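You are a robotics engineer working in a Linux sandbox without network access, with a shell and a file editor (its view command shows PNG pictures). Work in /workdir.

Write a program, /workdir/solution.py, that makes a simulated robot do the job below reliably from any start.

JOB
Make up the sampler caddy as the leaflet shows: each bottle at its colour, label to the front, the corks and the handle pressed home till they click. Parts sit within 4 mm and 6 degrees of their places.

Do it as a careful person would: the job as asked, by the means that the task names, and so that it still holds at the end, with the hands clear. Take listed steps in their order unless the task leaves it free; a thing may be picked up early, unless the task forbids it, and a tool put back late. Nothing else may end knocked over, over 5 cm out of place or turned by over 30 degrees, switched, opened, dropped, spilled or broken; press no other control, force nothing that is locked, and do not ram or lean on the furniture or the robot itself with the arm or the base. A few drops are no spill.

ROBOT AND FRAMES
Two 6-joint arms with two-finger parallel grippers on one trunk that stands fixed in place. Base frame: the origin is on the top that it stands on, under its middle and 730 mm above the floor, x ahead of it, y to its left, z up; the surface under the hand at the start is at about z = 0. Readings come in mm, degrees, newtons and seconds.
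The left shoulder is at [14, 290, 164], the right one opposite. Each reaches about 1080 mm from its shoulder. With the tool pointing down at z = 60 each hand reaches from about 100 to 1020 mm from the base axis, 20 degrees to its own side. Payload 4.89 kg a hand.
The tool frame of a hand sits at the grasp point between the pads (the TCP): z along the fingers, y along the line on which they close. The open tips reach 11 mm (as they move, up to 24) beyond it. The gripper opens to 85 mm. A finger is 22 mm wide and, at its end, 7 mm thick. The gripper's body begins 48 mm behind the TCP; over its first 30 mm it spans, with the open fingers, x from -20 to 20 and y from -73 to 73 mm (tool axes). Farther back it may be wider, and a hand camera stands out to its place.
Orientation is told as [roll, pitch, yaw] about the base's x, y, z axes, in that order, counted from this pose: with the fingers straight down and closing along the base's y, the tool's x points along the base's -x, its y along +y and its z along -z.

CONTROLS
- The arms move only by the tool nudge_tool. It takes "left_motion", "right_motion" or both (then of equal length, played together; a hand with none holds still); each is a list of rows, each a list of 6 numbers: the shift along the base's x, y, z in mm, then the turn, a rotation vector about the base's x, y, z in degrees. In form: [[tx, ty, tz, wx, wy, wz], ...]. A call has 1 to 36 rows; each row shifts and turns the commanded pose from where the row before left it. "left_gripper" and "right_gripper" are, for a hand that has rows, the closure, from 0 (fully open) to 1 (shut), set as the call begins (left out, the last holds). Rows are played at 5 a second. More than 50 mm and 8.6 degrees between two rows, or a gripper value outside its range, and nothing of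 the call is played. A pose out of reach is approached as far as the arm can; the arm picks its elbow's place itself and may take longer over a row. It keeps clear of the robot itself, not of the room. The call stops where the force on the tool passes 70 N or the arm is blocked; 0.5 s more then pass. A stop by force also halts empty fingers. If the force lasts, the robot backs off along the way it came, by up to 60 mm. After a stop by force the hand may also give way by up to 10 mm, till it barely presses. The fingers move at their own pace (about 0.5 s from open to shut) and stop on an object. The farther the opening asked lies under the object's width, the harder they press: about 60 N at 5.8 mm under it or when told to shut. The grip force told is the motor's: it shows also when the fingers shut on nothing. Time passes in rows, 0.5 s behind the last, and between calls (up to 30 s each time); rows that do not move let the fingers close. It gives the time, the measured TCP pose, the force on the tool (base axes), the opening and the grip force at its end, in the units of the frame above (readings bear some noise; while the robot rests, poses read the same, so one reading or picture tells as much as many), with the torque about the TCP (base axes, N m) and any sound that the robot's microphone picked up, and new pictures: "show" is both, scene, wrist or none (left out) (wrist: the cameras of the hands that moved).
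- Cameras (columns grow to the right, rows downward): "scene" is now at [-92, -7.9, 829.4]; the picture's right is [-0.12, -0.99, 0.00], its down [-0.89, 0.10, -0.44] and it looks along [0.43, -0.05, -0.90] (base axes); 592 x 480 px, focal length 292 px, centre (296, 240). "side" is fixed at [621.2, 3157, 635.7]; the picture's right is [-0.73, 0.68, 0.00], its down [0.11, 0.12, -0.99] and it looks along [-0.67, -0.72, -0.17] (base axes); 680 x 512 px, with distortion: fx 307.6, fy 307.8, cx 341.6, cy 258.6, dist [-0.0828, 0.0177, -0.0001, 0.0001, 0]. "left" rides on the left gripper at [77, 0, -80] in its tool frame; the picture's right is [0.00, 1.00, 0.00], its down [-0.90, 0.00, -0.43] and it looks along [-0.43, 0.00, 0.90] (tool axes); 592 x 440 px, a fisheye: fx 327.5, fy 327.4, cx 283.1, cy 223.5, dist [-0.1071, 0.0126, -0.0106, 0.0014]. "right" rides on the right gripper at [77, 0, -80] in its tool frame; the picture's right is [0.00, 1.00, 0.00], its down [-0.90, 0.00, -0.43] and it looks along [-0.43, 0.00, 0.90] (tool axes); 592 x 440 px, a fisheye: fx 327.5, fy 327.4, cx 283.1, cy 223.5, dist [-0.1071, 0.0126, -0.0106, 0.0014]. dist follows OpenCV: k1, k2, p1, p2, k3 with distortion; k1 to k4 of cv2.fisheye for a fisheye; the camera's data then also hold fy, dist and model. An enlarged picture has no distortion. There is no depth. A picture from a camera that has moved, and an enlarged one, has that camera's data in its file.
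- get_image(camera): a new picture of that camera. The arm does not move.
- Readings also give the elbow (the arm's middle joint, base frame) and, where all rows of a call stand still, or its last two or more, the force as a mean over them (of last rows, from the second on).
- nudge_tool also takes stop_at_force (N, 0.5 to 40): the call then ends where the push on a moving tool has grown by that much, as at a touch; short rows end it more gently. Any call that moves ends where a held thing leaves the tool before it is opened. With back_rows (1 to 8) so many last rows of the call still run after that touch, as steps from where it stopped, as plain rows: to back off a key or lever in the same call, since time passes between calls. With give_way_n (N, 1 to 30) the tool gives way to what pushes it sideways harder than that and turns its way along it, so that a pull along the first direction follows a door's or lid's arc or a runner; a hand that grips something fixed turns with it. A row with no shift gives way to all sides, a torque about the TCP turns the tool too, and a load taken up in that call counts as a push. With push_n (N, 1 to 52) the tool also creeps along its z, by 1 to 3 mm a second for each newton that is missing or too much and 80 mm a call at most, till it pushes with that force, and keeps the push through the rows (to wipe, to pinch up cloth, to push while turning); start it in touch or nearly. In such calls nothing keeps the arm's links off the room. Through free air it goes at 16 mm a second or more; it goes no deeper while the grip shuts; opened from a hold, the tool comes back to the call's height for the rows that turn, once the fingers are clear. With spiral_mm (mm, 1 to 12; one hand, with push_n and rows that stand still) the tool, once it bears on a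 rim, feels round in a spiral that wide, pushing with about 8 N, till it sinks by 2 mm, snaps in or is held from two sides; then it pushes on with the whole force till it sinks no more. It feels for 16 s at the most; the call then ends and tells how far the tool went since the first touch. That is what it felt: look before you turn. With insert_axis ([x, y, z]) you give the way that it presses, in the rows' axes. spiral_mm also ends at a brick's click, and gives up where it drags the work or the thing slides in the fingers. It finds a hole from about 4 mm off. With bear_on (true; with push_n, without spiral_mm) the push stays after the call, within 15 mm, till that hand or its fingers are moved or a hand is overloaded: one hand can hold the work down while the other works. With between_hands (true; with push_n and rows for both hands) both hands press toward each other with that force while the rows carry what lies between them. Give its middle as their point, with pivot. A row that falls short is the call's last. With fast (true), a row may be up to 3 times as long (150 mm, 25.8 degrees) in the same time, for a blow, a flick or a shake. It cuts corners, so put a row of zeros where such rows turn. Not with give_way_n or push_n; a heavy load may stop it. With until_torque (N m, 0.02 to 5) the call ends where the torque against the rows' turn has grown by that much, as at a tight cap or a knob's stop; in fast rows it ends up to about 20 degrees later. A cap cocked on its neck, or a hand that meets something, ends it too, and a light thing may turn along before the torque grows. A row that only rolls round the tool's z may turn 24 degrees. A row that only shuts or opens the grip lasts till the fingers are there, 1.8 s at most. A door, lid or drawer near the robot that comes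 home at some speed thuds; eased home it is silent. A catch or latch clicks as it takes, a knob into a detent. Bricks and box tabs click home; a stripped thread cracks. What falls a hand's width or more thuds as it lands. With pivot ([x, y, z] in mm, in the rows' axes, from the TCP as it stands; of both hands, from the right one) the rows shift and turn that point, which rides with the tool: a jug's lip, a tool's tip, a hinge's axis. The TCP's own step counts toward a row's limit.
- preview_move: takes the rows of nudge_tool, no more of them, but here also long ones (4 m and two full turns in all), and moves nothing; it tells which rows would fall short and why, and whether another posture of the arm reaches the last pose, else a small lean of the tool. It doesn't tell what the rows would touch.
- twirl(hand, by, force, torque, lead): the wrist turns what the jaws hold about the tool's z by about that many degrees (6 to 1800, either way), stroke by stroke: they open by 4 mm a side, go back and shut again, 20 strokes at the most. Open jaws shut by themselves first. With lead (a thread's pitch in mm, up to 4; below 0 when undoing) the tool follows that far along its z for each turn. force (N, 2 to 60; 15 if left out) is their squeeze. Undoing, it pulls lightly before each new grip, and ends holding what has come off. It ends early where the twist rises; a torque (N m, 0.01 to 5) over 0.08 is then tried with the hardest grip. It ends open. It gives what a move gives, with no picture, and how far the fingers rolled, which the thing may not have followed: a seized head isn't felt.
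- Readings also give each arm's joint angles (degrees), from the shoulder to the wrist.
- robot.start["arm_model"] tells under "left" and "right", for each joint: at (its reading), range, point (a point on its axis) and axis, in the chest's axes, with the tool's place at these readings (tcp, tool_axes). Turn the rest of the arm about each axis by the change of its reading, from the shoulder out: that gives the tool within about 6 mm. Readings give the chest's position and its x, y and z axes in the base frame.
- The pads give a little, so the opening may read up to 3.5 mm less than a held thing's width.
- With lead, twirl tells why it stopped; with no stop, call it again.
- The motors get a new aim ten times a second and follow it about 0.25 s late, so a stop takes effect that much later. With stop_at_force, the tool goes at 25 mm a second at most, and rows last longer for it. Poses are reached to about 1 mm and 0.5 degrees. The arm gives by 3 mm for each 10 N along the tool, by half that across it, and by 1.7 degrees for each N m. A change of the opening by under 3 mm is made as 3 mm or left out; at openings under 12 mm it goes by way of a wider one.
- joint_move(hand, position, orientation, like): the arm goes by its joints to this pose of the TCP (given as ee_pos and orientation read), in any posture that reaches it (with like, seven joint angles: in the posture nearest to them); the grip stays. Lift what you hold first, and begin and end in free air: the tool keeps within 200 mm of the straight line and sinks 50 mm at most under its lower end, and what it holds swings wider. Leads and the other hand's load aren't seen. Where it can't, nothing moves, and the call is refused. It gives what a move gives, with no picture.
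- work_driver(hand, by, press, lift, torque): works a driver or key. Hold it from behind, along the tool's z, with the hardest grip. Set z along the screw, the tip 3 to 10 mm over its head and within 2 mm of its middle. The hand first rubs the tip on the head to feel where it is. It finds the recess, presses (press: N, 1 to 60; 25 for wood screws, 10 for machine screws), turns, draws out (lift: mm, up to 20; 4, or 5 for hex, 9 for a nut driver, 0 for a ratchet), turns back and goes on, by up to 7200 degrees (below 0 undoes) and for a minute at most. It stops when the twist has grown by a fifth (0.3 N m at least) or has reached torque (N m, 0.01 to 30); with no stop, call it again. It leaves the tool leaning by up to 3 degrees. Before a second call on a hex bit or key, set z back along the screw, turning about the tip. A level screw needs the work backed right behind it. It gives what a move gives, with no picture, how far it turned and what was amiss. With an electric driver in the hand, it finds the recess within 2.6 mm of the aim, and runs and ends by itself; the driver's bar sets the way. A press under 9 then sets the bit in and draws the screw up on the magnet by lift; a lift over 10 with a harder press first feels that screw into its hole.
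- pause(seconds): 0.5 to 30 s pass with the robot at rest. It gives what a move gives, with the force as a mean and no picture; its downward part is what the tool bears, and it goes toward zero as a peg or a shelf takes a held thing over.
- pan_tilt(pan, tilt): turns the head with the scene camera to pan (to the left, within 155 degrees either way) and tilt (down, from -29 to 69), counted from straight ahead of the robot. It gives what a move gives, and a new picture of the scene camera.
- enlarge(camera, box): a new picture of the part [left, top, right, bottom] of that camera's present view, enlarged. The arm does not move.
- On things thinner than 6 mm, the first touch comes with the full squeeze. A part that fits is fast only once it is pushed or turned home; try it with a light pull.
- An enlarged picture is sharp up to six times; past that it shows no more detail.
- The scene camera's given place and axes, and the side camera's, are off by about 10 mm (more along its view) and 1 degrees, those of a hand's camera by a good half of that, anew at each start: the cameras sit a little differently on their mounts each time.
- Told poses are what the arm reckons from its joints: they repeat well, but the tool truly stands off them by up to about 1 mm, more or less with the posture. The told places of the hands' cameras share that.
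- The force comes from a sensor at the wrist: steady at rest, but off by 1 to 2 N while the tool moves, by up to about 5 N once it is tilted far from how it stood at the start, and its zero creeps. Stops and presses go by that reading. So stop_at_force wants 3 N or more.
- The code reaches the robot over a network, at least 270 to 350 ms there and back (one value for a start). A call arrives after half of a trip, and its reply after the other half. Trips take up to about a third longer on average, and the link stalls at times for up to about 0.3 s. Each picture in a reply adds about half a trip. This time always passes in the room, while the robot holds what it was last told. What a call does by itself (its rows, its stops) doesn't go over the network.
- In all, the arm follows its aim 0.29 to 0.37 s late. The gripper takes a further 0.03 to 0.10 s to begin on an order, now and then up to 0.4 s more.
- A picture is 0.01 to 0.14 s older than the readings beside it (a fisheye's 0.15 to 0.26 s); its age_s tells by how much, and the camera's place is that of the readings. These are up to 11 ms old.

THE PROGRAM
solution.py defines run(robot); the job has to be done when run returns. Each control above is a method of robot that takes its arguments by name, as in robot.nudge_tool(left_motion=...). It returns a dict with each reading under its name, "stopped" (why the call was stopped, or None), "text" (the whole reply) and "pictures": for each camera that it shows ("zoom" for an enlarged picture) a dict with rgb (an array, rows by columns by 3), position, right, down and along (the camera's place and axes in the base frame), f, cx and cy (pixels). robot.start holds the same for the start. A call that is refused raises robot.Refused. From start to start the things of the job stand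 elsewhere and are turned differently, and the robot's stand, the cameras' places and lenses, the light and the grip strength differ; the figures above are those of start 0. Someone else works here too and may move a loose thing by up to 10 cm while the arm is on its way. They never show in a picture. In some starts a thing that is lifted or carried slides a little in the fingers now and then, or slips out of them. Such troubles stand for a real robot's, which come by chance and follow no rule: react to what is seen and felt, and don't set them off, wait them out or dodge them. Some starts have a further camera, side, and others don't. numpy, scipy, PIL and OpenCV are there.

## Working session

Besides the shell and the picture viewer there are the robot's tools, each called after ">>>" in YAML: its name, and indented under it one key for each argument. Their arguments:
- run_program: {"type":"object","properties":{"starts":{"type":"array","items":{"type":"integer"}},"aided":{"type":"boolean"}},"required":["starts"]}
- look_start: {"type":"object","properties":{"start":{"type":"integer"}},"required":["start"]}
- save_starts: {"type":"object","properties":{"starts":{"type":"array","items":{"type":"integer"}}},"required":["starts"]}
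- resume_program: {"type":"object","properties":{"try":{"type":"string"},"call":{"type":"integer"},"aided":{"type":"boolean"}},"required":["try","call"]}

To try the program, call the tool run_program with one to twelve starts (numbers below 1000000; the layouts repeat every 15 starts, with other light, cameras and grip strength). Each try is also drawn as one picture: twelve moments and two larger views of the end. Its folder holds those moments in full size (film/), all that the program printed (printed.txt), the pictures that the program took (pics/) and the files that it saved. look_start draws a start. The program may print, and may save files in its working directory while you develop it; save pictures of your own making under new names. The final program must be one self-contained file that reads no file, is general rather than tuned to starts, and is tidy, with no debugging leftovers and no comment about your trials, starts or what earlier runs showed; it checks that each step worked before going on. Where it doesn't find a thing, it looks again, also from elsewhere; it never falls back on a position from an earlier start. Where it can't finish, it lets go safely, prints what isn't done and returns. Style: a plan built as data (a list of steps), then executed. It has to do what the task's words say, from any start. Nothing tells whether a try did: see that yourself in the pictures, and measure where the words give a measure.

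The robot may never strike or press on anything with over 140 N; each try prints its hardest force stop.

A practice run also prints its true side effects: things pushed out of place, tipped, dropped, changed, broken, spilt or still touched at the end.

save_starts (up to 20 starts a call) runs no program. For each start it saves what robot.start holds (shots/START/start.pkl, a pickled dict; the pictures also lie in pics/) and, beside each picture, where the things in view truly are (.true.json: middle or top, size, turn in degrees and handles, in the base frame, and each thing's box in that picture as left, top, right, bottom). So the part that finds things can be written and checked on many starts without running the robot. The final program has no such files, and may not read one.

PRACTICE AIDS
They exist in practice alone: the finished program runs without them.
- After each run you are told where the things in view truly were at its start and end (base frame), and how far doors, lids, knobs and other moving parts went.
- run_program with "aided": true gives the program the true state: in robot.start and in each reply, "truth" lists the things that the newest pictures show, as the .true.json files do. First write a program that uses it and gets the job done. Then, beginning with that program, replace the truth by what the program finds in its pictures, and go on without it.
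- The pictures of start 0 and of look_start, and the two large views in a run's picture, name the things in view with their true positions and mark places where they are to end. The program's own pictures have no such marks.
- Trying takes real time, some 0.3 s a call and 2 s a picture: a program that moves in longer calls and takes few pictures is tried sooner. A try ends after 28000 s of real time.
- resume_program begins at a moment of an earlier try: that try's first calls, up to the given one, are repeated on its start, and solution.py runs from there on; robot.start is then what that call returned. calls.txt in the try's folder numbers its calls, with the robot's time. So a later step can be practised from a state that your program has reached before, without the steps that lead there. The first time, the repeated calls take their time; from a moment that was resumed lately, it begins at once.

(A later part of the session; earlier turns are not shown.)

>>> run_program:
  starts: [16,17,18,19,21,22,23,24,25,26,28,29]
  aided: true

```text
start 16: the program ran to its end; ended at 490 s after 215 calls; force stops 0; side effects: sa melon cork is still touched; picture: runs/012_start16/film.png
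truly, at the start (base frame, mm): sampler caddy middle [375.0, -27.0, 56.0], turned -50.0 degrees; caddy divider middle [290.0, -236.0, 37.0], turned -87.0 degrees; caddy divider middle [293.0, -296.0, 37.0], turned -87.0 degrees; caddy divider middle [296.0, -356.0, 37.0], turned -87.0 degrees; lemon sampler bottle middle [344.0, 241.0, 76.0], turned -92.0 degrees; melon sampler bottle middle [366.0, 391.0, 76.0], turned -15.0 degrees; pistachio sampler bottle middle [339.0, 170.0, 76.0], turned -88.0 degrees; aniseed sampler bottle middle [349.0, 312.0, 76.0], turned -96.0 degrees; neck yoke middle [375.0, -292.0, 19.0], turned -87.0 degrees; wood topped cork middle [239.0, 249.0, 23.0], turned -94.0 degrees; wood topped cork middle [248.0, 385.0, 23.0], turned -94.0 degrees; wood topped cork middle [235.0, 181.0, 23.0], turned -94.0 degrees; wood topped cork middle [244.0, 317.0, 23.0], turned -94.0 degrees; caddy handle middle [457.0, -288.0, 61.0], turned -87.0 degrees; sampler leaflet middle [616.0, -32.0, 133.0], turned -88.0 degrees; lemon print tea towel middle [554.0, 402.0, 18.0], its own corners [[645.0, 426.0, 1.0], [511.0, 511.0, 1.0], [503.0, 259.0, 1.0], [694.0, 397.0, 1.0]], 31% lying open
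truly, at the end (base frame, mm): sampler caddy middle [375.0, -27.0, 56.0], turned -50.0 degrees; lemon sampler bottle middle [329.0, 27.0, 76.0], turned -51.0 degrees; melon sampler bottle middle [471.0, 362.0, 24.0], turned 170.0 degrees; pistachio sampler bottle middle [390.0, -44.0, 76.0], turned -51.0 degrees; aniseed sampler bottle middle [420.0, -80.0, 76.0], turned -51.0 degrees; neck yoke middle [375.0, -27.0, 115.0], turned -51.0 degrees; wood topped cork middle [329.0, 27.0, 143.0], turned -110.0 degrees; wood topped cork middle [360.0, -9.0, 136.0], turned -141.0 degrees; wood topped cork middle [235.0, 181.0, 23.0], turned -94.0 degrees; wood topped cork middle [244.0, 317.0, 23.0], turned -94.0 degrees; caddy handle middle [457.0, -288.0, 61.0], turned -87.0 degrees; sampler leaflet middle [616.0, -32.0, 133.0], turned -88.0 degrees; yoke board middle [367.0, -292.0, 14.0], turned -87.0 degrees; bottle board middle [301.0, 279.0, 12.0], turned -94.0 degrees
40] v50 rest caddy q=0.96 [374.78 -26.49   0.04]  vs truth [-0.23  0.42  0.04] yaw -0.4 tilt 0
     yoke support 0.92
     fits 99 99 90 89 48 52 52 61 61 66 58 52 62 58 58 63 67
  [446] v51 held cork q=1.00 [359.42  -8.3  156.24] moved [ 0.02  0.07 -0.1   0.01 -0.01  0.02] vs truth [-0.57 -0.29  0.74] yaw -0.3 tilt 0
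  entry offset [-0.51  0.26 17.58 -0.15  0.03  0.02]
  depth -5.155793517187618 [ 0.9 -0.3 -0.1]
     fits 99 99 83 89 80 50 41 47 48 48 52 45 52 50 48 57 63
  [453] v52 held cork q=0.99 [359.22  -8.39 124.65] moved [ 0.02 -0.03  0.   -0.04 -0.01 -0.04] vs truth [-0.79 -0.39  0.15] yaw -0.3 tilt 0
  depth seen -5.152178057280224
     fits 84 80 66 55 53 44 26 32 33 29 28 27 27 27 29 31 31
     fits 81 79 91
  [457] v53 held cork q=0.92 [402.29  25.9  174.93] moved [ 3.32 -0.51 -1.93 -0.1  -6.38 -1.92] vs truth [-0.86 -0.09  4.35] yaw 1.4 tilt 0
  [457] v53 rest caddy q=0.95 [374.62 -26.72   0.04]  vs truth [-0.4   0.19  0.04] yaw -0.4 tilt 0
     yoke support 0.92
     fits 99 98 99 90 87 80 76 80 75 80 75 78 80 65 70 79 76
  [464] v54 held cork q=0.99 [359.06  -8.6  156.14] moved [-0.01  0.4   0.17  0.17 -0.09  0.26] vs truth [ 0.13 -0.55  3.64] yaw 1.6 tilt 7
  entry offset [-0.41  0.56 17.19 -0.07  0.18 -0.01]
  depth -5.228461506123267 [ 0.9 -0.1 -0.9]
     fits 99 99 99 91 72 82 75 78 72 73 67 78 66 74 62 61 50
  [471] v55 held cork q=1.00 [359.37  -8.6  124.46] moved [-0.07  0.07  0.09  0.19 -0.07  0.26] vs truth [ 0.44 -0.59  3.96] yaw 1.5 tilt 7
  depth seen -5.34250768471783
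     fits 83 79 63 44 51 43 41 42 41 42 41 43 46 46 50 46 39
     fits 78 82 79
  [475] v56 held cork q=0.78 [426.88  -6.57 171.35] moved [-0.06 -0.41 -0.01 -0.05  0.03  0.03] vs truth [-0.05 -0.58  3.85] yaw 1.5 tilt 7
  [475] v56 rest caddy q=0.95 [374.67 -26.94   0.04]  vs truth [-0.34 -0.04  0.04] yaw -0.4 tilt 0
     yoke support 0.93
     fits 99 99 95 90 84 85 88 84 74 74 76 76 71 73 74 77 79
  [482] v57 held cork q=0.99 [359.35  -8.46 155.57] moved [-0.01  0.42  0.08  0.07 -0.05  0.19] vs truth [-0.56 -0.43  4.07] yaw 1.3 tilt 7
  entry offset [ 0.37  0.46 17.84 -0.18 -0.33  0.14]
  depth -4.29222680189244 [ 0.9 -0.6 -0.8]
     fits 98 99 88 87 79 85 71 64 73 71 77 69 76 64 68 62 71
  [489] v58 held cork q=0.98 [360.12  -9.51 125.53] moved [-0.01  0.02  0.04  0.13 -0.03  0.17] vs truth [ 0.07 -0.46  3.  ] yaw 0.7 tilt 6
  depth seen -4.271755595524695
RETRY: the cork does not go in
holding 28.8 [360.12  -9.51 125.53] None
gave up: the cork does not go in

start 17: the program ran to its end; ended at 728 s after 289 calls; force stops 0; side effects: none; picture: runs/012_start17/film.png
truly, at the start (base frame, mm): sampler caddy middle [320.0, -89.0, 56.0], turned 58.0 degrees; caddy divider middle [236.0, -319.0, 37.0], turned -96.0 degrees; caddy divider middle [230.0, -379.0, 37.0], turned -96.0 degrees; caddy divider middle [224.0, -439.0, 37.0], turned -96.0 degrees; lemon sampler bottle middle [380.0, 190.0, 76.0], turned -83.0 degrees; melon sampler bottle middle [369.0, 332.0, 76.0], turned -91.0 degrees; pistachio sampler bottle middle [401.0, 102.0, 76.0], turned 38.0 degrees; aniseed sampler bottle middle [386.0, 251.0, 76.0], turned 92.0 degrees; neck yoke middle [313.0, -388.0, 19.0], turned -96.0 degrees; wood topped cork middle [275.0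, 183.0, 23.0], turned -85.0 degrees; wood topped cork middle [264.0, 319.0, 23.0], turned -85.0 degrees; wood topped cork middle [281.0, 115.0, 23.0], turned -85.0 degrees; wood topped cork middle [270.0, 251.0, 23.0], turned -85.0 degrees; caddy handle middle [394.0, -396.0, 61.0], turned -96.0 degrees; sampler leaflet middle [582.0, -133.0, 133.0], turned -95.0 degrees; lemon print tea towel middle [581.0, 290.0, 18.0], its own corners [[674.0, 301.0, 1.0], [552.0, 404.0, 1.0], [511.0, 154.0, 1.0], [718.0, 266.0, 1.0]], 31% lying open
truly, at the end (base frame, mm): sampler caddy middle [321.0, -89.0, 56.0], turned 58.0 degrees; lemon sampler bottle middle [284.0, -149.0, 76.0], turned 59.0 degrees; melon sampler bottle middle [309.0, -110.0, 76.0], turned 59.0 degrees; pistachio sampler bottle middle [334.0, -70.0, 76.0], turned 58.0 degrees; aniseed sampler bottle middle [358.0, -30.0, 76.0], turned 59.0 degrees; neck yoke middle [321.0, -90.0, 115.0], turned -121.0 degrees; wood topped cork middle [284.0, -149.0, 143.0], turned -121.0 degrees; wood topped cork middle [309.0, -110.0, 143.0], turned -152.0 degrees; wood topped cork middle [334.0, -70.0, 143.0], turned -92.0 degrees; wood topped cork middle [358.0, -30.0, 143.0], turned -122.0 degrees; caddy handle middle [321.0, -89.0, 151.0], turned -122.0 degrees
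17  0.23 -0.4 ] yaw 0.6 tilt 0
  touch 0.09677357173382006 []
  push 22 -0.3032264282661572 [-0.9  1.6 21.2] []
   [664] left at [359.4 -30.5 179.6] off [-0.5   0.5  -5.16  0.1   0.17  0.  ] f [-3.1  3.6 37.7] w 0.0  {'heard': 'snap'}
  push 38 -1.5032264282661743 [-3.1  3.6 37.7] ['snap']
   [667] left at [357.2 -28.6 196.1] off [ 1.03 -1.09  5.   -0.01 -0.58 -0.1 ] f [0.2 0.6 0. ] w 0.0  {}
  after ['snap'] [ 1.03 -1.09  5.   -0.01 -0.58 -0.1 ]
choose handle 0.93 left (180, 15, 180) True
     NEW PLACE wood topped cork [358.0, -30.0, 143.0] -122.0 tilt 0
  [678] v65 rest handle q=0.87 [ 394.38 -395.89    8.49]  vs truth [ 0.38  0.1  -0.26] yaw 0.3 tilt 0
  grasp error [ 0.   -0.27  0.6  -0.19 -0.2  -0.04] 20.0 49.2
     fits 99 99 99 56 99 46 40 46 52 05 50 12 54 05 55 09 51 10 60 05 59 07 49 12 46
  [691] v67 roll handle q=0.00 [294.48 -26.5  172.48] moved [-0.05  0.05 -0.11 -0.37  0.01 -0.32] vs truth [-0.13  0.38 -0.27] yaw 0.8 tilt 0
     fits 54 44 32 33 25 27 27 26 26 19 19 19 13 13 16 12 13
  [691] v66 held handle q=0.54 [294.59 -26.66 172.51] moved [ 0.14 -0.18 -0.08 -0.41 -0.06 -0.29] vs truth [-0.02  0.15 -0.24] yaw 0.8 tilt 0
  [691] v66 rest caddy q=0.60 [321.71 -88.96  -0.12]  vs truth [ 0.75  0.04 -0.12] yaw 0.7 tilt 0
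     yoke support 0.68
     fits 99 99 99 58 99 61 40 64 27 33 33 27 32 25 34 20 30 16 40 19 30 12 27 11 26
  [699] v69 roll handle q=0.00 [321.93 -89.18 132.  ] moved [-0.06  0.11 -0.1   0.04 -0.   -0.02] vs truth [-0.11 -0.01  0.25] yaw 0.8 tilt 0
     fits 81 37 35 34 29 28 21 27 25 22 22 22 25 21 21 21 21
  [699] v68 held handle q=0.81 [322.44 -89.22 132.07] moved [ 0.07 -0.04 -0.14  0.2  -0.21  0.06] vs truth [ 0.16 -0.12  0.32] yaw 0.7 tilt 0
  entry offset [ 0.26 -0.05 23.99 -0.11 -0.35  0.05]
  depth 0.8616703562948089 [0.6 0.  1.3]
     NEW PLACE caddy handle [321.0, -89.0, 152.0] -122.0 tilt 0
  [711] v70 rest caddy q=0.81 [321.12 -89.15  -0.11]  vs truth [ 0.16 -0.15 -0.11] yaw 0.6 tilt 0
     yoke support 0.89
  [711] v70 placed handle q=0.89 [321.42 -88.69 100.06] moved [-0.52 -0.05  0.87  0.02  0.06  0.27] vs truth [0.42 0.27 0.31] yaw 0.9 tilt 0
  touch -0.557753050259862 []
   [720] left at [321.9 -89.2 226.7] off [ 0.1   0.2   1.3  -0.03  0.14 -0.1 ] f [-0.5  1.  19.9] w 0.0  {'heard': 'snap'}
  push 22 -1.8577530502598734 [-0.5  1.  19.9] ['snap']
   [722] left at [320.9 -88.3 245.5] off [ 0.52 -0.47  3.06  0.15 -0.33  0.  ] f [-0.3  0.2  0. ] w 0.0  {}
  after ['snap'] [ 0.52 -0.47  3.06  0.15 -0.33  0.  ]

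start 18: the program ran to its end; ended at 383 s after 141 calls; force stops 0; side effects: sa melon is still touched; picture: runs/012_start18/film.png
truly, at the start (base frame, mm): sampler caddy middle [360.0, -32.0, 56.0], turned -95.0 degrees; caddy divider middle [311.0, -291.0, 37.0], turned -76.0 degrees; caddy divider middle [326.0, -349.0, 37.0], turned -76.0 degrees; caddy divider middle [341.0, -407.0, 37.0], turned -76.0 degrees; lemon sampler bottle middle [276.0, 207.0, 76.0], turned -80.0 degrees; melon sampler bottle middle [257.0, 349.0, 76.0], turned -88.0 degrees; pistachio sampler bottle middle [285.0, 137.0, 76.0], turned -76.0 degrees; aniseed sampler bottle middle [266.0, 278.0, 76.0], turned -84.0 degrees; neck yoke middle [406.0, -328.0, 19.0], turned -76.0 degrees; wood topped cork middle [171.0, 195.0, 23.0], turned -82.0 degrees; wood topped cork middle [153.0, 330.0, 23.0], turned -82.0 degrees; wood topped cork middle [181.0, 128.0, 23.0], turned -82.0 degrees; wood topped cork middle [162.0, 262.0, 23.0], turned -82.0 degrees; caddy handle middle [486.0, -308.0, 61.0], turned -76.0 degrees; sampler leaflet middle [594.0, -43.0, 133.0], turned -74.0 degrees; lemon print tea towel middle [445.0, 387.0, 18.0], its own corners [[529.0, 428.0, 1.0], [381.0, 486.0, 1.0], [423.0, 237.0, 1.0], [583.0, 409.0, 1.0]], 31% lying open
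truly, at the end (base frame, mm): sampler caddy middle [361.0, -32.0, 56.0], turned -95.0 degrees; caddy divider middle [365.0, 15.0, 37.0], turned -95.0 degrees; caddy divider middle [361.0, -32.0, 37.0], turned -95.0 degrees; caddy divider middle [356.0, -79.0, 37.0], turned -95.0 degrees; lemon sampler bottle middle [368.0, 38.0, 76.0], turned -96.0 degrees; melon sampler bottle middle [367.0, -9.0, 112.0], turned -96.0 degrees; pistachio sampler bottle middle [285.0, 137.0, 76.0], turned -76.0 degrees; aniseed sampler bottle middle [266.0, 278.0, 76.0], turned -84.0 degrees; neck yoke middle [406.0, -328.0, 19.0], turned -76.0 degrees; wood topped cork middle [171.0, 195.0, 23.0], turned -82.0 degrees; wood topped cork middle [153.0, 330.0, 23.0], turned -82.0 degrees; wood topped cork middle [181.0, 128.0, 23.0], turned -82.0 degrees; wood topped cork middle [162.0, 262.0, 23.0], turned -82.0 degrees; caddy handle middle [486.0, -308.0, 61.0], turned -76.0 degrees; sampler leaflet middle [594.0, -43.0, 133.0], turned -74.0 degrees; bottle board middle [226.0, 237.0, 12.0], turned -82.0 degrees
rest caddy q=0.97 [360.53 -32.24  -0.06]  vs truth [ 0.47 -0.25 -0.06] yaw 0.5 tilt 0
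     fits 91 91 75 74 79 66 74 38 56 53 55 55 55 47 45 45 63
  [319] v37 held melon bottle q=0.92 [362.73  -9.47  80.2 ] moved [ 0.02 -0.12  0.08 -0.13  0.17  0.68] vs truth [-2.24 -0.23  2.7 ] yaw -0.4 tilt 1
  [319] v37 rest caddy q=1.00 [360.71 -32.21  -0.06]  vs truth [ 0.67 -0.22 -0.06] yaw 0.6 tilt 0
  entry offset [ 0.42 -0.59 63.05 -0.12  0.07 -0.11]
  depth 39.494964644980314 [-0.2  0.2 -1.3]
     fits 86 85 68 68 83 70 50 41 53 60 59 57 52 36 35 55 60
  [325] v38 held melon bottle q=0.87 [362.93  -9.13  47.5 ] moved [-0.01  0.07 -0.01  0.1   0.1  -0.67] vs truth [-2.92 -0.21  3.  ] yaw 0.2 tilt 1
  depth seen 39.497706408703976
   [344] left at [371.4  -7.6 182.2] off [-1.7  -1.6   0.    0.74 -0.08 -2.22] f [-1.  -3.2  5.8] w 20.8  {'the left tool went since the first touch': [1.9, 1.8, 0.2]}
  SPIRAL 39.51940089074361 [-1.  -3.2  5.8]
  depth after 39.51695646434101 [-0.3 -2.   0.1]
     fits 85 77 62 56 51 41 47 31 30 43 27 33 38 29 28 18 28
     fits 79 75 71
  [349] v39 held melon bottle q=0.80 [362.99  -6.69 171.83] moved [-0.22  0.31 -0.28  0.03  0.14  0.65] vs truth [-2.17 -0.19  2.33] yaw 0.6 tilt 2
  [349] v39 rest caddy q=0.99 [361.05 -31.69  -0.06]  vs truth [ 0.03  0.29 -0.06] yaw 0.2 tilt 0
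     fits 93 91 81 77 74 72 71 57 42 49 56 57 54 44 48 39 46
  [357] v40 held melon bottle q=0.93 [362.84  -6.98  80.49] moved [ 0.11 -0.2   0.18 -0.11 -0.08 -1.01] vs truth [-2.29  0.37  3.01] yaw 1.0 tilt 1
  [357] v40 rest caddy q=1.00 [361.33 -31.49  -0.06]  vs truth [ 0.32  0.49 -0.06] yaw 0.2 tilt 0
  entry offset [ 0.14 -0.3  63.45 -0.02  0.01  0.34]
  depth 39.48373051773055 [ 0.3 -0.6 -1. ]
     fits 94 88 87 69 79 76 50 38 41 57 60 58 51 40 34 48 57
  [363] v41 held melon bottle q=0.94 [363.85  -8.05  47.22] moved [ 0.07 -0.09  0.08 -0.19  0.14  0.72] vs truth [-2.29  0.09  2.86] yaw 0.8 tilt 1
  depth seen 39.21664890892421
   [381] left at [370.1  -9.3 182.1] off [-0.1   1.6   0.1  -0.74 -0.02 -1.29] f [-0.9  3.3  6. ] w 20.8  {'the left tool went since the first touch': [0.4, -1.2, -0.1]}
  SPIRAL 39.12411732966703 [-0.9  3.3  6. ]
  depth after 39.016789685562 [-0.1 -0.2 -1.6]
RETRY: the melon bottle does not go in
holding 20.8 [364.04  -8.99  47.02] stopped in row 2 (left hand): the force on the tool changed by as much as was asked; the commanded pose now lies on the row's line, as far along as the tool got
gave up: the melon bottle does not go in

start 19: the program ran to its end; ended at 630 s after 274 calls; force stops 0; side effects: none; picture: runs/012_start19/film.png
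truly, at the start (base frame, mm): sampler caddy middle [331.0, -24.0, 56.0], turned -136.0 degrees; caddy divider middle [252.0, -255.0, 37.0], turned -95.0 degrees; caddy divider middle [247.0, -314.0, 37.0], turned -95.0 degrees; caddy divider middle [241.0, -374.0, 37.0], turned -95.0 degrees; lemon sampler bottle middle [373.0, 233.0, 76.0], turned -95.0 degrees; melon sampler bottle middle [390.0, 375.0, 76.0], turned -103.0 degrees; pistachio sampler bottle middle [365.0, 162.0, 76.0], turned -91.0 degrees; aniseed sampler bottle middle [381.0, 304.0, 76.0], turned -99.0 degrees; neck yoke middle [329.0, -322.0, 19.0], turned -95.0 degrees; wood topped cork middle [269.0, 247.0, 23.0], turned -97.0 degrees; wood topped cork middle [285.0, 382.0, 23.0], turned -97.0 degrees; wood topped cork middle [261.0, 179.0, 23.0], turned -97.0 degrees; wood topped cork middle [277.0, 314.0, 23.0], turned -97.0 degrees; caddy handle middle [411.0, -329.0, 61.0], turned -95.0 degrees; sampler leaflet middle [604.0, -60.0, 133.0], turned -96.0 degrees; lemon print tea towel middle [604.0, 340.0, 18.0], its own corners [[697.0, 351.0, 1.0], [576.0, 454.0, 1.0], [533.0, 205.0, 1.0], [741.0, 315.0, 1.0]], 31% lying open
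truly, at the end (base frame, mm): sampler caddy middle [332.0, -23.0, 56.0], turned -136.0 degrees; lemon sampler bottle middle [384.0, 24.0, 76.0], turned -137.0 degrees; melon sampler bottle middle [350.0, -7.0, 76.0], turned -136.0 degrees; pistachio sampler bottle middle [315.0, -40.0, 76.0], turned -137.0 degrees; aniseed sampler bottle middle [282.0, -72.0, 76.0], turned -136.0 degrees; neck yoke middle [332.0, -23.0, 115.0], turned -136.0 degrees; wood topped cork middle [384.0, 24.0, 143.0], turned -135.0 degrees; wood topped cork middle [350.0, -7.0, 143.0], turned 164.0 degrees; wood topped cork middle [315.0, -40.0, 143.0], turned -105.0 degrees; wood topped cork middle [282.0, -72.0, 143.0], turned -166.0 degrees; caddy handle middle [332.0, -23.0, 151.0], turned -137.0 degrees
0.16 -0.05 -0.05] vs truth [0.04 0.58 0.12] yaw 0.0 tilt 0
     fits 80 41 36 27 20 16 17 08 08 13 14 11 12 07 15 10 08
  [584] v63 held handle q=0.80 [331.59 -20.95 131.78] moved [-0.08 -0.03  0.04  0.15 -0.19 -0.09] vs truth [-0.08  0.64  0.03] yaw 0.1 tilt 0
  entry offset [-0.99  0.24 23.97  0.4   0.32  0.31]
  depth 9.279679823517924 [-1.1 -0.7 -0.9]
     fits 94 99 58 99 60 44 61 37 64 56 58 56 31 62 72 47 71 52 63 61 65 65 56 66 65
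  [590] v66 roll handle q=0.00 [332.38 -21.69 108.7 ] moved [-0.04  0.11 -0.13 -0.37  0.12  0.1 ] vs truth [0.46 1.13 0.95] yaw -0.1 tilt 0
     fits 53 39 33 21 18 15 18 19 07 09 09 08 11 11 06 07 12
  [590] v65 held handle q=0.54 [331.98 -21.48 108.65] moved [-0.01  0.01 -0.07 -0.17  0.01 -0.01] vs truth [0.25 1.27 0.9 ] yaw 0.1 tilt 0
  depth seen 9.347347626317756
     fits 87 92 48 61 99 82 99 84 99 58 59 72 59 59 51 43 61 43 49 55 50 53 73 58 54
  [595] v68 roll handle q=0.00 [301.62 -45.69 171.81] moved [ 0.2   0.03 -0.07  2.85  0.24  0.19] vs truth [-0.98  2.43  1.01] yaw 0.4 tilt 1
     fits 50 37 17 19 11 16 16 12 14 13 09 06 04 04 04 08 07
     fits 44 72 44
  [595] v67 held handle q=0.73 [305.29 -49.79 171.64] moved [ 0.15  0.01  0.01 -0.49  0.17 -0.01] vs truth [0.63 0.58 0.89] yaw 0.6 tilt 1
  [595] v67 rest caddy q=0.65 [332.58 -21.4   -0.19]  vs truth [ 0.62  1.55 -0.19] yaw -0.2 tilt 0
     yoke support 0.94
     fits 99 99 99 99 57 40 48 36 43 48 39 23 36 51 35 52 46 41 38 58 53 62 39 49 53
  [603] v70 roll handle q=0.00 [333.13 -22.11 131.93] moved [-0.18  0.13  0.    0.04 -0.19  0.01] vs truth [-0.06  0.03  0.18] yaw 0.5 tilt 0
     fits 80 47 27 24 20 21 22 08 10 11 13 06 05 08 08 19 09
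  [603] v69 held handle q=0.80 [332.85 -21.7  131.9 ] moved [-0.1  -0.02  0.04  0.24 -0.2  -0.07] vs truth [-0.21  0.3   0.15] yaw 0.5 tilt 0
  entry offset [ 0.2  -0.11 23.69 -0.06 -0.1  -0.26]
  depth 1.4998412389843594 [ 0.4 -1.1  1.2]
     NEW PLACE caddy handle [332.0, -23.0, 152.0] -137.0 tilt 0
  [614] v71 rest caddy q=0.97 [332.97 -22.48  -0.18]  vs truth [ 1.01  0.47 -0.18] yaw -0.1 tilt 0
     yoke support 0.97
  [614] v71 placed handle q=0.85 [332.43 -22.4  100.37] moved [ 0.32 -0.55  1.24 -0.18 -0.15 -0.17] vs truth [0.67 0.53 0.61] yaw 0.7 tilt 0
  touch -1.1637774780951702 []
   [621] left at [333.1 -22.5 226.4] off [-0.3   0.3   1.3   0.15  0.14  0.  ] f [-2.9  3.1 20.2] w 0.0  {'heard': 'snap'}
  push 22 -2.463777478095153 [-2.9  3.1 20.2] ['snap']
  after ['snap'] [ 0.22 -0.35  2.86  0.07 -0.07 -0.  ]

start 21: the program ran to its end; ended at 680 s after 280 calls; force stops 0; side effects: none; picture: runs/012_start21/film.png
truly, at the start (base frame, mm): sampler caddy middle [287.0, -57.0, 56.0], turned 135.0 degrees; caddy divider middle [237.0, -312.0, 37.0], turned -75.0 degrees; caddy divider middle [252.0, -370.0, 37.0], turned -75.0 degrees; caddy divider middle [267.0, -428.0, 37.0], turned -75.0 degrees; lemon sampler bottle middle [191.0, 169.0, 76.0], turned -73.0 degrees; melon sampler bottle middle [169.0, 322.0, 76.0], turned 106.0 degrees; pistachio sampler bottle middle [224.0, 110.0, 76.0], turned -73.0 degrees; aniseed sampler bottle middle [172.0, 238.0, 76.0], turned -77.0 degrees; neck yoke middle [332.0, -349.0, 19.0], turned -75.0 degrees; wood topped cork middle [89.0, 144.0, 23.0], turned -75.0 degrees; wood topped cork middle [54.0, 276.0, 23.0], turned -75.0 degrees; wood topped cork middle [106.0, 78.0, 23.0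], turned -75.0 degrees; wood topped cork middle [71.0, 210.0, 23.0], turned -75.0 degrees; caddy handle middle [412.0, -329.0, 61.0], turned -75.0 degrees; sampler leaflet middle [513.0, -60.0, 133.0], turned -71.0 degrees; lemon print tea towel middle [364.0, 353.0, 18.0], its own corners [[448.0, 395.0, 1.0], [299.0, 451.0, 1.0], [344.0, 203.0, 1.0], [502.0, 377.0, 1.0]], 31% lying open
truly, at the end (base frame, mm): sampler caddy middle [287.0, -57.0, 56.0], turned 135.0 degrees; lemon sampler bottle middle [336.0, -108.0, 76.0], turned 135.0 degrees; melon sampler bottle middle [302.0, -74.0, 76.0], turned 135.0 degrees; pistachio sampler bottle middle [270.0, -41.0, 76.0], turned 135.0 degrees; aniseed sampler bottle middle [238.0, -9.0, 76.0], turned 134.0 degrees; neck yoke middle [287.0, -57.0, 115.0], turned -46.0 degrees; wood topped cork middle [336.0, -108.0, 143.0], turned -74.0 degrees; wood topped cork middle [302.0, -74.0, 143.0], turned -11.0 degrees; wood topped cork middle [270.0, -41.0, 143.0], turned -75.0 degrees; wood topped cork middle [238.0, -9.0, 143.0], turned -48.0 degrees; caddy handle middle [287.0, -57.0, 151.0], turned -45.0 degrees
 moved [ 1.24 -1.36  0.69  0.44 -0.1  -0.14] vs truth [-0.02 -0.68  0.1 ] yaw 2.1 tilt 0
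  touch -0.2011717446823127 []
  push 22 -0.7011717446823127 [-2.3  0.5 22.1] []
   [625] left at [237.9  -8.9 179.9] off [ 0.5   0.5  -5.63 -0.07  0.07 -0.1 ] f [-2.4  3.1 36.3] w 0.0  {'heard': 'snap'}
  push 38 -1.7011717446823127 [-2.4  3.1 36.3] ['snap']
   [628] left at [237.4  -8.  197.2] off [ 0.5  -0.72  4.4   0.07  0.21  0.2 ] f [-0.8 -0.1 -1.2] w 0.0  {}
  after ['snap'] [ 0.5  -0.72  4.4   0.07  0.21  0.2 ]
choose handle 0.1 left (0, 0, 180) True
     NEW PLACE wood topped cork [238.0, -9.0, 143.0] -48.0 tilt 0
  [633] v63 rest handle q=0.88 [ 411.96 -329.22    8.5 ]  vs truth [-0.04 -0.22 -0.25] yaw -0.6 tilt 0
  grasp error [-0.38 -0.25  0.89  0.1  -0.4   0.14] 19.5 47.8
     fits 96 96 99 75 53 47 59 54 33 60 33 64 29 66 31 63 01 56 03 60 05 61 07 76 06
  [645] v65 roll handle q=0.00 [ 274.75 -124.95  172.87] moved [ 0.12 -0.04 -0.06  0.18  0.22 -0.03] vs truth [0.27 0.02 0.12] yaw 0.2 tilt 1
     fits 75 53 45 21 25 12 19 14 14 14 10 05 08 01 02 00 00
  [645] v64 held handle q=0.75 [ 274.42 -125.3   172.94] moved [ 0.28 -0.21 -0.12  0.36  0.11 -0.01] vs truth [-0.01 -0.14  0.18] yaw 0.2 tilt 1
  [645] v64 rest caddy q=0.72 [287.15 -57.45   0.09]  vs truth [ 0.2  -0.41  0.09] yaw -0.6 tilt 0
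     yoke support 0.82
     fits 54 38 57 35 52 31 99 24 99 25 99 55 23 61 28 61 21 53 23 61 26 58 30 61 34
  [653] v67 roll handle q=0.00 [282.6  -61.66 132.54] moved [-0.12  0.01  0.01  3.71 -0.06  0.19] vs truth [ 0.15 -0.34 -0.32] yaw -0.5 tilt 4
     fits 44 45 35 28 20 19 18 12 11 08 09 10 07 09 07 07 07
     fits 63 62 64
  [653] v66 held handle q=0.63 [282.75 -61.74 132.7 ] moved [-0.14 -0.1  -0.16  3.62 -0.14  0.13] vs truth [ 0.18 -0.43 -0.16] yaw -0.4 tilt 4 SLIDE [-2.6  -1.8   0.55]
  entry offset [-0.64  0.13 24.12  0.18  0.34  0.14]
  depth 0.414493792632868 [-0.3 -0.4  0.2]
     NEW PLACE caddy handle [287.0, -57.0, 152.0] -45.0 tilt 0
  [665] v68 rest caddy q=0.97 [287.15 -57.43   0.09]  vs truth [ 0.2  -0.4   0.09] yaw -0.5 tilt 0
     yoke support 0.98
  [665] v68 placed handle q=0.81 [287.49 -57.63 100.73] moved [ 0.36  0.01  1.35  0.19 -0.09  0.  ] vs truth [ 0.35 -0.66  0.98] yaw -0.5 tilt 0
  touch -1.0309497111393853 []
   [672] left at [287.4 -57.7 226.8] off [0.3  0.   1.4  0.07 0.21 0.  ] f [-3.6  4.  20.5] w 0.0  {'heard': 'snap'}
  push 22 -2.4309497111393625 [-3.6  4.  20.5] ['snap']
  after ['snap'] [ 0.31 -0.49  2.43 -0.   -0.28 -0.  ]

start 22: the simulator could not run this start; take another

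start 23: the program ran to its end; ended at 324 s after 130 calls; force stops 0; side effects: sa aniseed is still touched; picture: runs/012_start23/film.png
truly, at the start (base frame, mm): sampler caddy middle [284.0, -93.0, 56.0], turned 167.0 degrees; caddy divider middle [234.0, -311.0, 37.0], turned -77.0 degrees; caddy divider middle [247.0, -370.0, 37.0], turned -77.0 degrees; caddy divider middle [260.0, -428.0, 37.0], turned -77.0 degrees; lemon sampler bottle middle [215.0, 163.0, 76.0], turned -80.0 degrees; melon sampler bottle middle [195.0, 304.0, 76.0], turned -88.0 degrees; pistachio sampler bottle middle [225.0, 92.0, 76.0], turned -76.0 degrees; aniseed sampler bottle middle [185.0, 233.0, 76.0], turned -56.0 degrees; neck yoke middle [328.0, -351.0, 19.0], turned -77.0 degrees; wood topped cork middle [111.0, 150.0, 23.0], turned -82.0 degrees; wood topped cork middle [92.0, 284.0, 23.0], turned -82.0 degrees; wood topped cork middle [120.0, 82.0, 23.0], turned -82.0 degrees; wood topped cork middle [101.0, 217.0, 23.0], turned -82.0 degrees; caddy handle middle [408.0, -333.0, 61.0], turned -77.0 degrees; sampler leaflet middle [518.0, -42.0, 133.0], turned -75.0 degrees; yoke board middle [320.0, -353.0, 14.0], turned -77.0 degrees
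truly, at the end (base frame, mm): sampler caddy middle [284.0, -93.0, 56.0], turned 167.0 degrees; caddy divider middle [331.0, -103.0, 37.0], turned -13.0 degrees; caddy divider middle [284.0, -93.0, 37.0], turned -13.0 degrees; caddy divider middle [239.0, -83.0, 37.0], turned -13.0 degrees; lemon sampler bottle middle [353.0, -109.0, 76.0], turned 169.0 degrees; melon sampler bottle middle [307.0, -97.0, 76.0], turned 168.0 degrees; pistachio sampler bottle middle [261.0, -89.0, 76.0], turned 167.0 degrees; aniseed sampler bottle middle [184.0, -67.0, 240.0], turned 175.0 degrees; neck yoke middle [328.0, -351.0, 19.0], turned -77.0 degrees; wood topped cork middle [111.0, 150.0, 23.0], turned -82.0 degrees; wood topped cork middle [92.0, 284.0, 23.0], turned -82.0 degrees; wood topped cork middle [120.0, 82.0, 23.0], turned -82.0 degrees; wood topped cork middle [101.0, 217.0, 23.0], turned -82.0 degrees; caddy handle middle [408.0, -333.0, 61.0], turned -77.0 degrees; sampler leaflet middle [518.0, -42.0, 133.0], turned -75.0 degrees; bottle board middle [165.0, 192.0, 12.0], turned -82.0 degrees
truth [ 0.42 -0.65 -0.07] yaw 0.6 tilt 0
     fits 99 99 97 93 90 91 84 86 87 82 86 71 77 82 85 75 67
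  [246] v30 held melon bottle q=1.00 [308.12 -97.93  79.6 ] moved [-0.1  -0.06 -0.07  0.31  0.05 -0.41] vs truth [-0.03 -0.26  0.1 ] yaw 0.1 tilt 0
  [246] v30 rest caddy q=1.00 [282.52 -93.02  -0.07]  vs truth [-1.45  0.06 -0.07] yaw 0.6 tilt 0
  entry offset [ 0.53  0.28 62.66  0.26 -0.14  0.04]
  depth -0.11955914454389927 [ 0.5 -0.6 -2.9]
     NEW PLACE melon sampler bottle [307.0, -97.0, 76.0] 168.0 tilt 0
  [258] v31 rest caddy q=0.97 [284.43 -93.38  -0.07]  vs truth [ 0.47 -0.31 -0.07] yaw 0.6 tilt 0
  [258] v31 placed melon bottle q=0.44 [306.98 -98.35  11.26] moved [ 0.46  0.02  3.34 -0.01  0.7  -0.28] vs truth [-0.78 -1.09  2.75] yaw -0.7 tilt 0
choose pistachio bottle 0.42 left (90, 0, 0) True
  [266] v32 rest pistachio bottle q=0.97 [225.03  91.87   8.  ]  vs truth [ 0.03 -0.14 -0.5 ] yaw 0.2 tilt 0
  grasp error [-0.55 -0.39  1.28  0.2  -0.   -0.35] 20.7 48.0
     fits 86 67 34 25 26 22 27 31 20 27 20 13 33 41 36 33 28
  [279] v33 held pistachio bottle q=0.86 [261.02 -87.89 171.47] moved [-0.05 -0.12 -0.26  0.04  0.07  0.36] vs truth [ 0.19  0.12 -0.03] yaw -0.3 tilt 0
  [279] v33 rest caddy q=0.92 [284.42 -93.23  -0.09]  vs truth [ 0.45 -0.15 -0.09] yaw 0.7 tilt 0
     fits 93 75 52 69 28 30 23 24 17 30 31 32 26 35 39 38 36
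  [287] v34 held pistachio bottle q=0.94 [260.98 -87.74  79.8 ] moved [ 0.02 -0.02 -0.03  0.1  -0.06  0.14] vs truth [0.27 0.31 0.3 ] yaw -0.4 tilt 0
  [287] v34 rest caddy q=0.92 [284.2  -93.34  -0.1 ]  vs truth [ 0.23 -0.25 -0.1 ] yaw 0.6 tilt 0
  entry offset [-0.03 -0.47 63.2   0.05  0.22 -0.25]
  depth 0.19689859197549708 [ 0.1  0.4 -2.5]
     NEW PLACE pistachio sampler bottle [261.0, -89.0, 76.0] 167.0 tilt 0
  [303] v35 rest caddy q=0.88 [284.31 -92.86  -0.12]  vs truth [ 0.33  0.23 -0.12] yaw 0.6 tilt 0
  [303] v35 placed pistachio bottle q=0.58 [260.96 -87.69   8.77] moved [ 0.36 -0.    0.89 -0.25 -0.14  0.05] vs truth [0.08 1.09 0.27] yaw 0.6 tilt 0
choose aniseed bottle 3.45 left (70, 25, 0) True
  [310] v36 rest aniseed bottle q=0.94 [185.08 232.6    8.  ]  vs truth [ 0.08 -0.4  -0.5 ] yaw -0.1 tilt 0
  grasp error [-0.15 -0.11  0.32  0.33  0.1   0.16] 20.4 48.0
   [324] left at [182.3 -71.1 308.8] off [  8.39 -45.4   -0.29   1.55  -0.52  -8.23] f [ 0.7  0.6 -2.7] w 20.4  {}
RETRY: the left hand did not get through: None
holding 20.4 [183.86 -69.41 172.18] None
gave up: the left hand did not get through: None

start 24: the program ran to its end; ended at 648 s after 263 calls; force stops 0; side effects: none; picture: runs/012_start24/film.png
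truly, at the start (base frame, mm): sampler caddy middle [324.0, -29.0, 56.0], turned -179.0 degrees; caddy divider middle [301.0, -268.0, 37.0], turned -82.0 degrees; caddy divider middle [309.0, -328.0, 37.0], turned -82.0 degrees; caddy divider middle [318.0, -387.0, 37.0], turned -82.0 degrees; lemon sampler bottle middle [294.0, 222.0, 76.0], turned -72.0 degrees; melon sampler bottle middle [254.0, 359.0, 76.0], turned -80.0 degrees; pistachio sampler bottle middle [296.0, 159.0, 76.0], turned 157.0 degrees; aniseed sampler bottle middle [274.0, 291.0, 76.0], turned -76.0 degrees; neck yoke middle [391.0, -316.0, 19.0], turned -82.0 degrees; wood topped cork middle [193.0, 194.0, 23.0], turned -74.0 degrees; wood topped cork middle [155.0, 325.0, 23.0], turned -74.0 degrees; wood topped cork middle [212.0, 129.0, 23.0], turned -74.0 degrees; wood topped cork middle [174.0, 260.0, 23.0], turned -74.0 degrees; caddy handle middle [473.0, -305.0, 61.0], turned -82.0 degrees; sampler leaflet middle [573.0, 6.0, 133.0], turned -76.0 degrees; lemon print tea towel middle [468.0, 382.0, 18.0], its own corners [[554.0, 420.0, 1.0], [408.0, 483.0, 1.0], [440.0, 232.0, 1.0], [607.0, 398.0, 1.0]], 31% lying open
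truly, at the end (base frame, mm): sampler caddy middle [324.0, -30.0, 56.0], turned -180.0 degrees; caddy divider middle [371.0, -29.0, 37.0], turned 0.0 degrees; caddy divider middle [277.0, -30.0, 37.0], turned 0.0 degrees; lemon sampler bottle middle [394.0, -29.0, 76.0], turned -180.0 degrees; melon sampler bottle middle [347.0, -29.0, 76.0], turned -180.0 degrees; pistachio sampler bottle middle [300.0, -30.0, 76.0], turned 180.0 degrees; aniseed sampler bottle middle [254.0, -30.0, 76.0], turned -180.0 degrees; neck yoke middle [324.0, -30.0, 115.0], turned 0.0 degrees; wood topped cork middle [394.0, -29.0, 143.0], turned -59.0 degrees; wood topped cork middle [347.0, -29.0, 143.0], turned 1.0 degrees; wood topped cork middle [300.0, -30.0, 143.0], turned -89.0 degrees; wood topped cork middle [254.0, -30.0, 143.0], turned -30.0 degrees; caddy handle middle [324.0, -30.0, 151.0], turned 0.0 degrees
.89
  [583] v60 placed cork q=1.00 [253.71 -29.78 130.97] moved [ 0.51 -0.57  1.2   0.23  0.2  -0.  ] vs truth [-0.28  0.16  0.47] yaw 0.3 tilt 0
  touch -0.5685604978266383 []
  push 22 -1.2685604978266554 [-0.5  0.  20.1] []
   [592] left at [254.  -31.1 179.8] off [-0.4   1.   -5.13  0.1   0.    0.  ] f [-3.3  2.5 36.4] w 0.0  {'heard': 'snap'}
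  push 38 -2.1685604978266326 [-3.3  2.5 36.4] ['snap']
   [595] left at [252.8 -28.6 197.4] off [ 0.93 -1.3   4.57 -0.1   0.1   0.1 ] f [ 0.4 -0.3 -1.3] w 0.0  {}
  after ['snap'] [ 0.93 -1.3   4.57 -0.1   0.1   0.1 ]
choose handle 0.33 left (0, 0, 180) True
     NEW PLACE wood topped cork [254.0, -30.0, 143.0] -30.0 tilt 0
  [601] v61 rest handle q=0.90 [ 472.44 -305.58    8.51]  vs truth [-0.56 -0.58 -0.24] yaw 0.0 tilt 0
  grasp error [-0.48 -0.73  1.29 -0.   -0.3   0.25] 19.6 63.0
     fits 99 79 99 92 64 92 57 69 66 76 66 72 50 72 65 36 77 40 78 37 76 41 32 36 40
  [614] v63 roll handle q=0.00 [363.86 -28.92 171.85] moved [ 0.07 -0.03 -0.05  0.52  0.14 -0.06] vs truth [-0.11 -0.63  0.1 ] yaw 0.4 tilt 0
     fits 56 38 20 24 22 18 11 06 06 05 05 02 07 07 09 06 05
  [614] v62 held handle q=0.57 [364.31 -28.82 171.9 ] moved [ 0.08 -0.08 -0.09  0.43 -0.14 -0.14] vs truth [ 0.09 -0.61  0.15] yaw 0.4 tilt 0
  [614] v62 rest caddy q=0.78 [323.65 -30.28  -0.02]  vs truth [-0.36 -0.24 -0.02] yaw 0.2 tilt 0
     yoke support 0.97
     fits 99 99 96 35 62 36 35 36 28 35 26 29 50 36 51 36 51 31 13 30 20 15 43 26 39
  [621] v65 roll handle q=0.00 [323.6  -30.34 131.57] moved [ 0.04  0.06 -0.07  0.05  0.11  0.02] vs truth [ 0.47 -0.09 -0.18] yaw 0.4 tilt 0
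     fits 67 40 24 28 24 19 18 15 15 14 09 07 12 09 11 07 07
  [621] v64 held handle q=0.68 [323.77 -30.45 131.56] moved [ 0.08 -0.26 -0.06 -0.08 -0.02  0.13] vs truth [ 0.53 -0.31 -0.19] yaw 0.3 tilt 0
  entry offset [ 0.23 -0.24 23.08 -0.11 -0.25  0.11]
  depth 0.6594660786252149 [ 1.4 -0.8  0.1]
     NEW PLACE caddy handle [324.0, -30.0, 152.0] 0.0 tilt 0
  [633] v66 rest caddy q=0.98 [324.06 -29.94   0.01]  vs truth [0.05 0.1  0.01] yaw 0.2 tilt 0
     yoke support 0.99
  [633] v66 placed handle q=0.85 [323.84 -29.81 100.67] moved [-0.2   0.06  1.37  0.07 -0.07  0.18] vs truth [-0.22  0.17  0.92] yaw 0.4 tilt 0
  touch -1.173159102702357 []
   [640] left at [323.2 -29.7 226.6] off [-0.2  0.4  1.4  0.1  0.2 -0. ] f [-0.6  2.6 20.2] w 0.0  {'heard': 'snap'}
  push 22 -2.5731591027023626 [-0.6  2.6 20.2] ['snap']
  after ['snap'] [ 0.71 -0.26  2.07 -0.4  -0.2   0.  ]

start 25: the program ran to its end; ended at 636 s after 262 calls; force stops 0; side effects: none; picture: runs/012_start25/film.png
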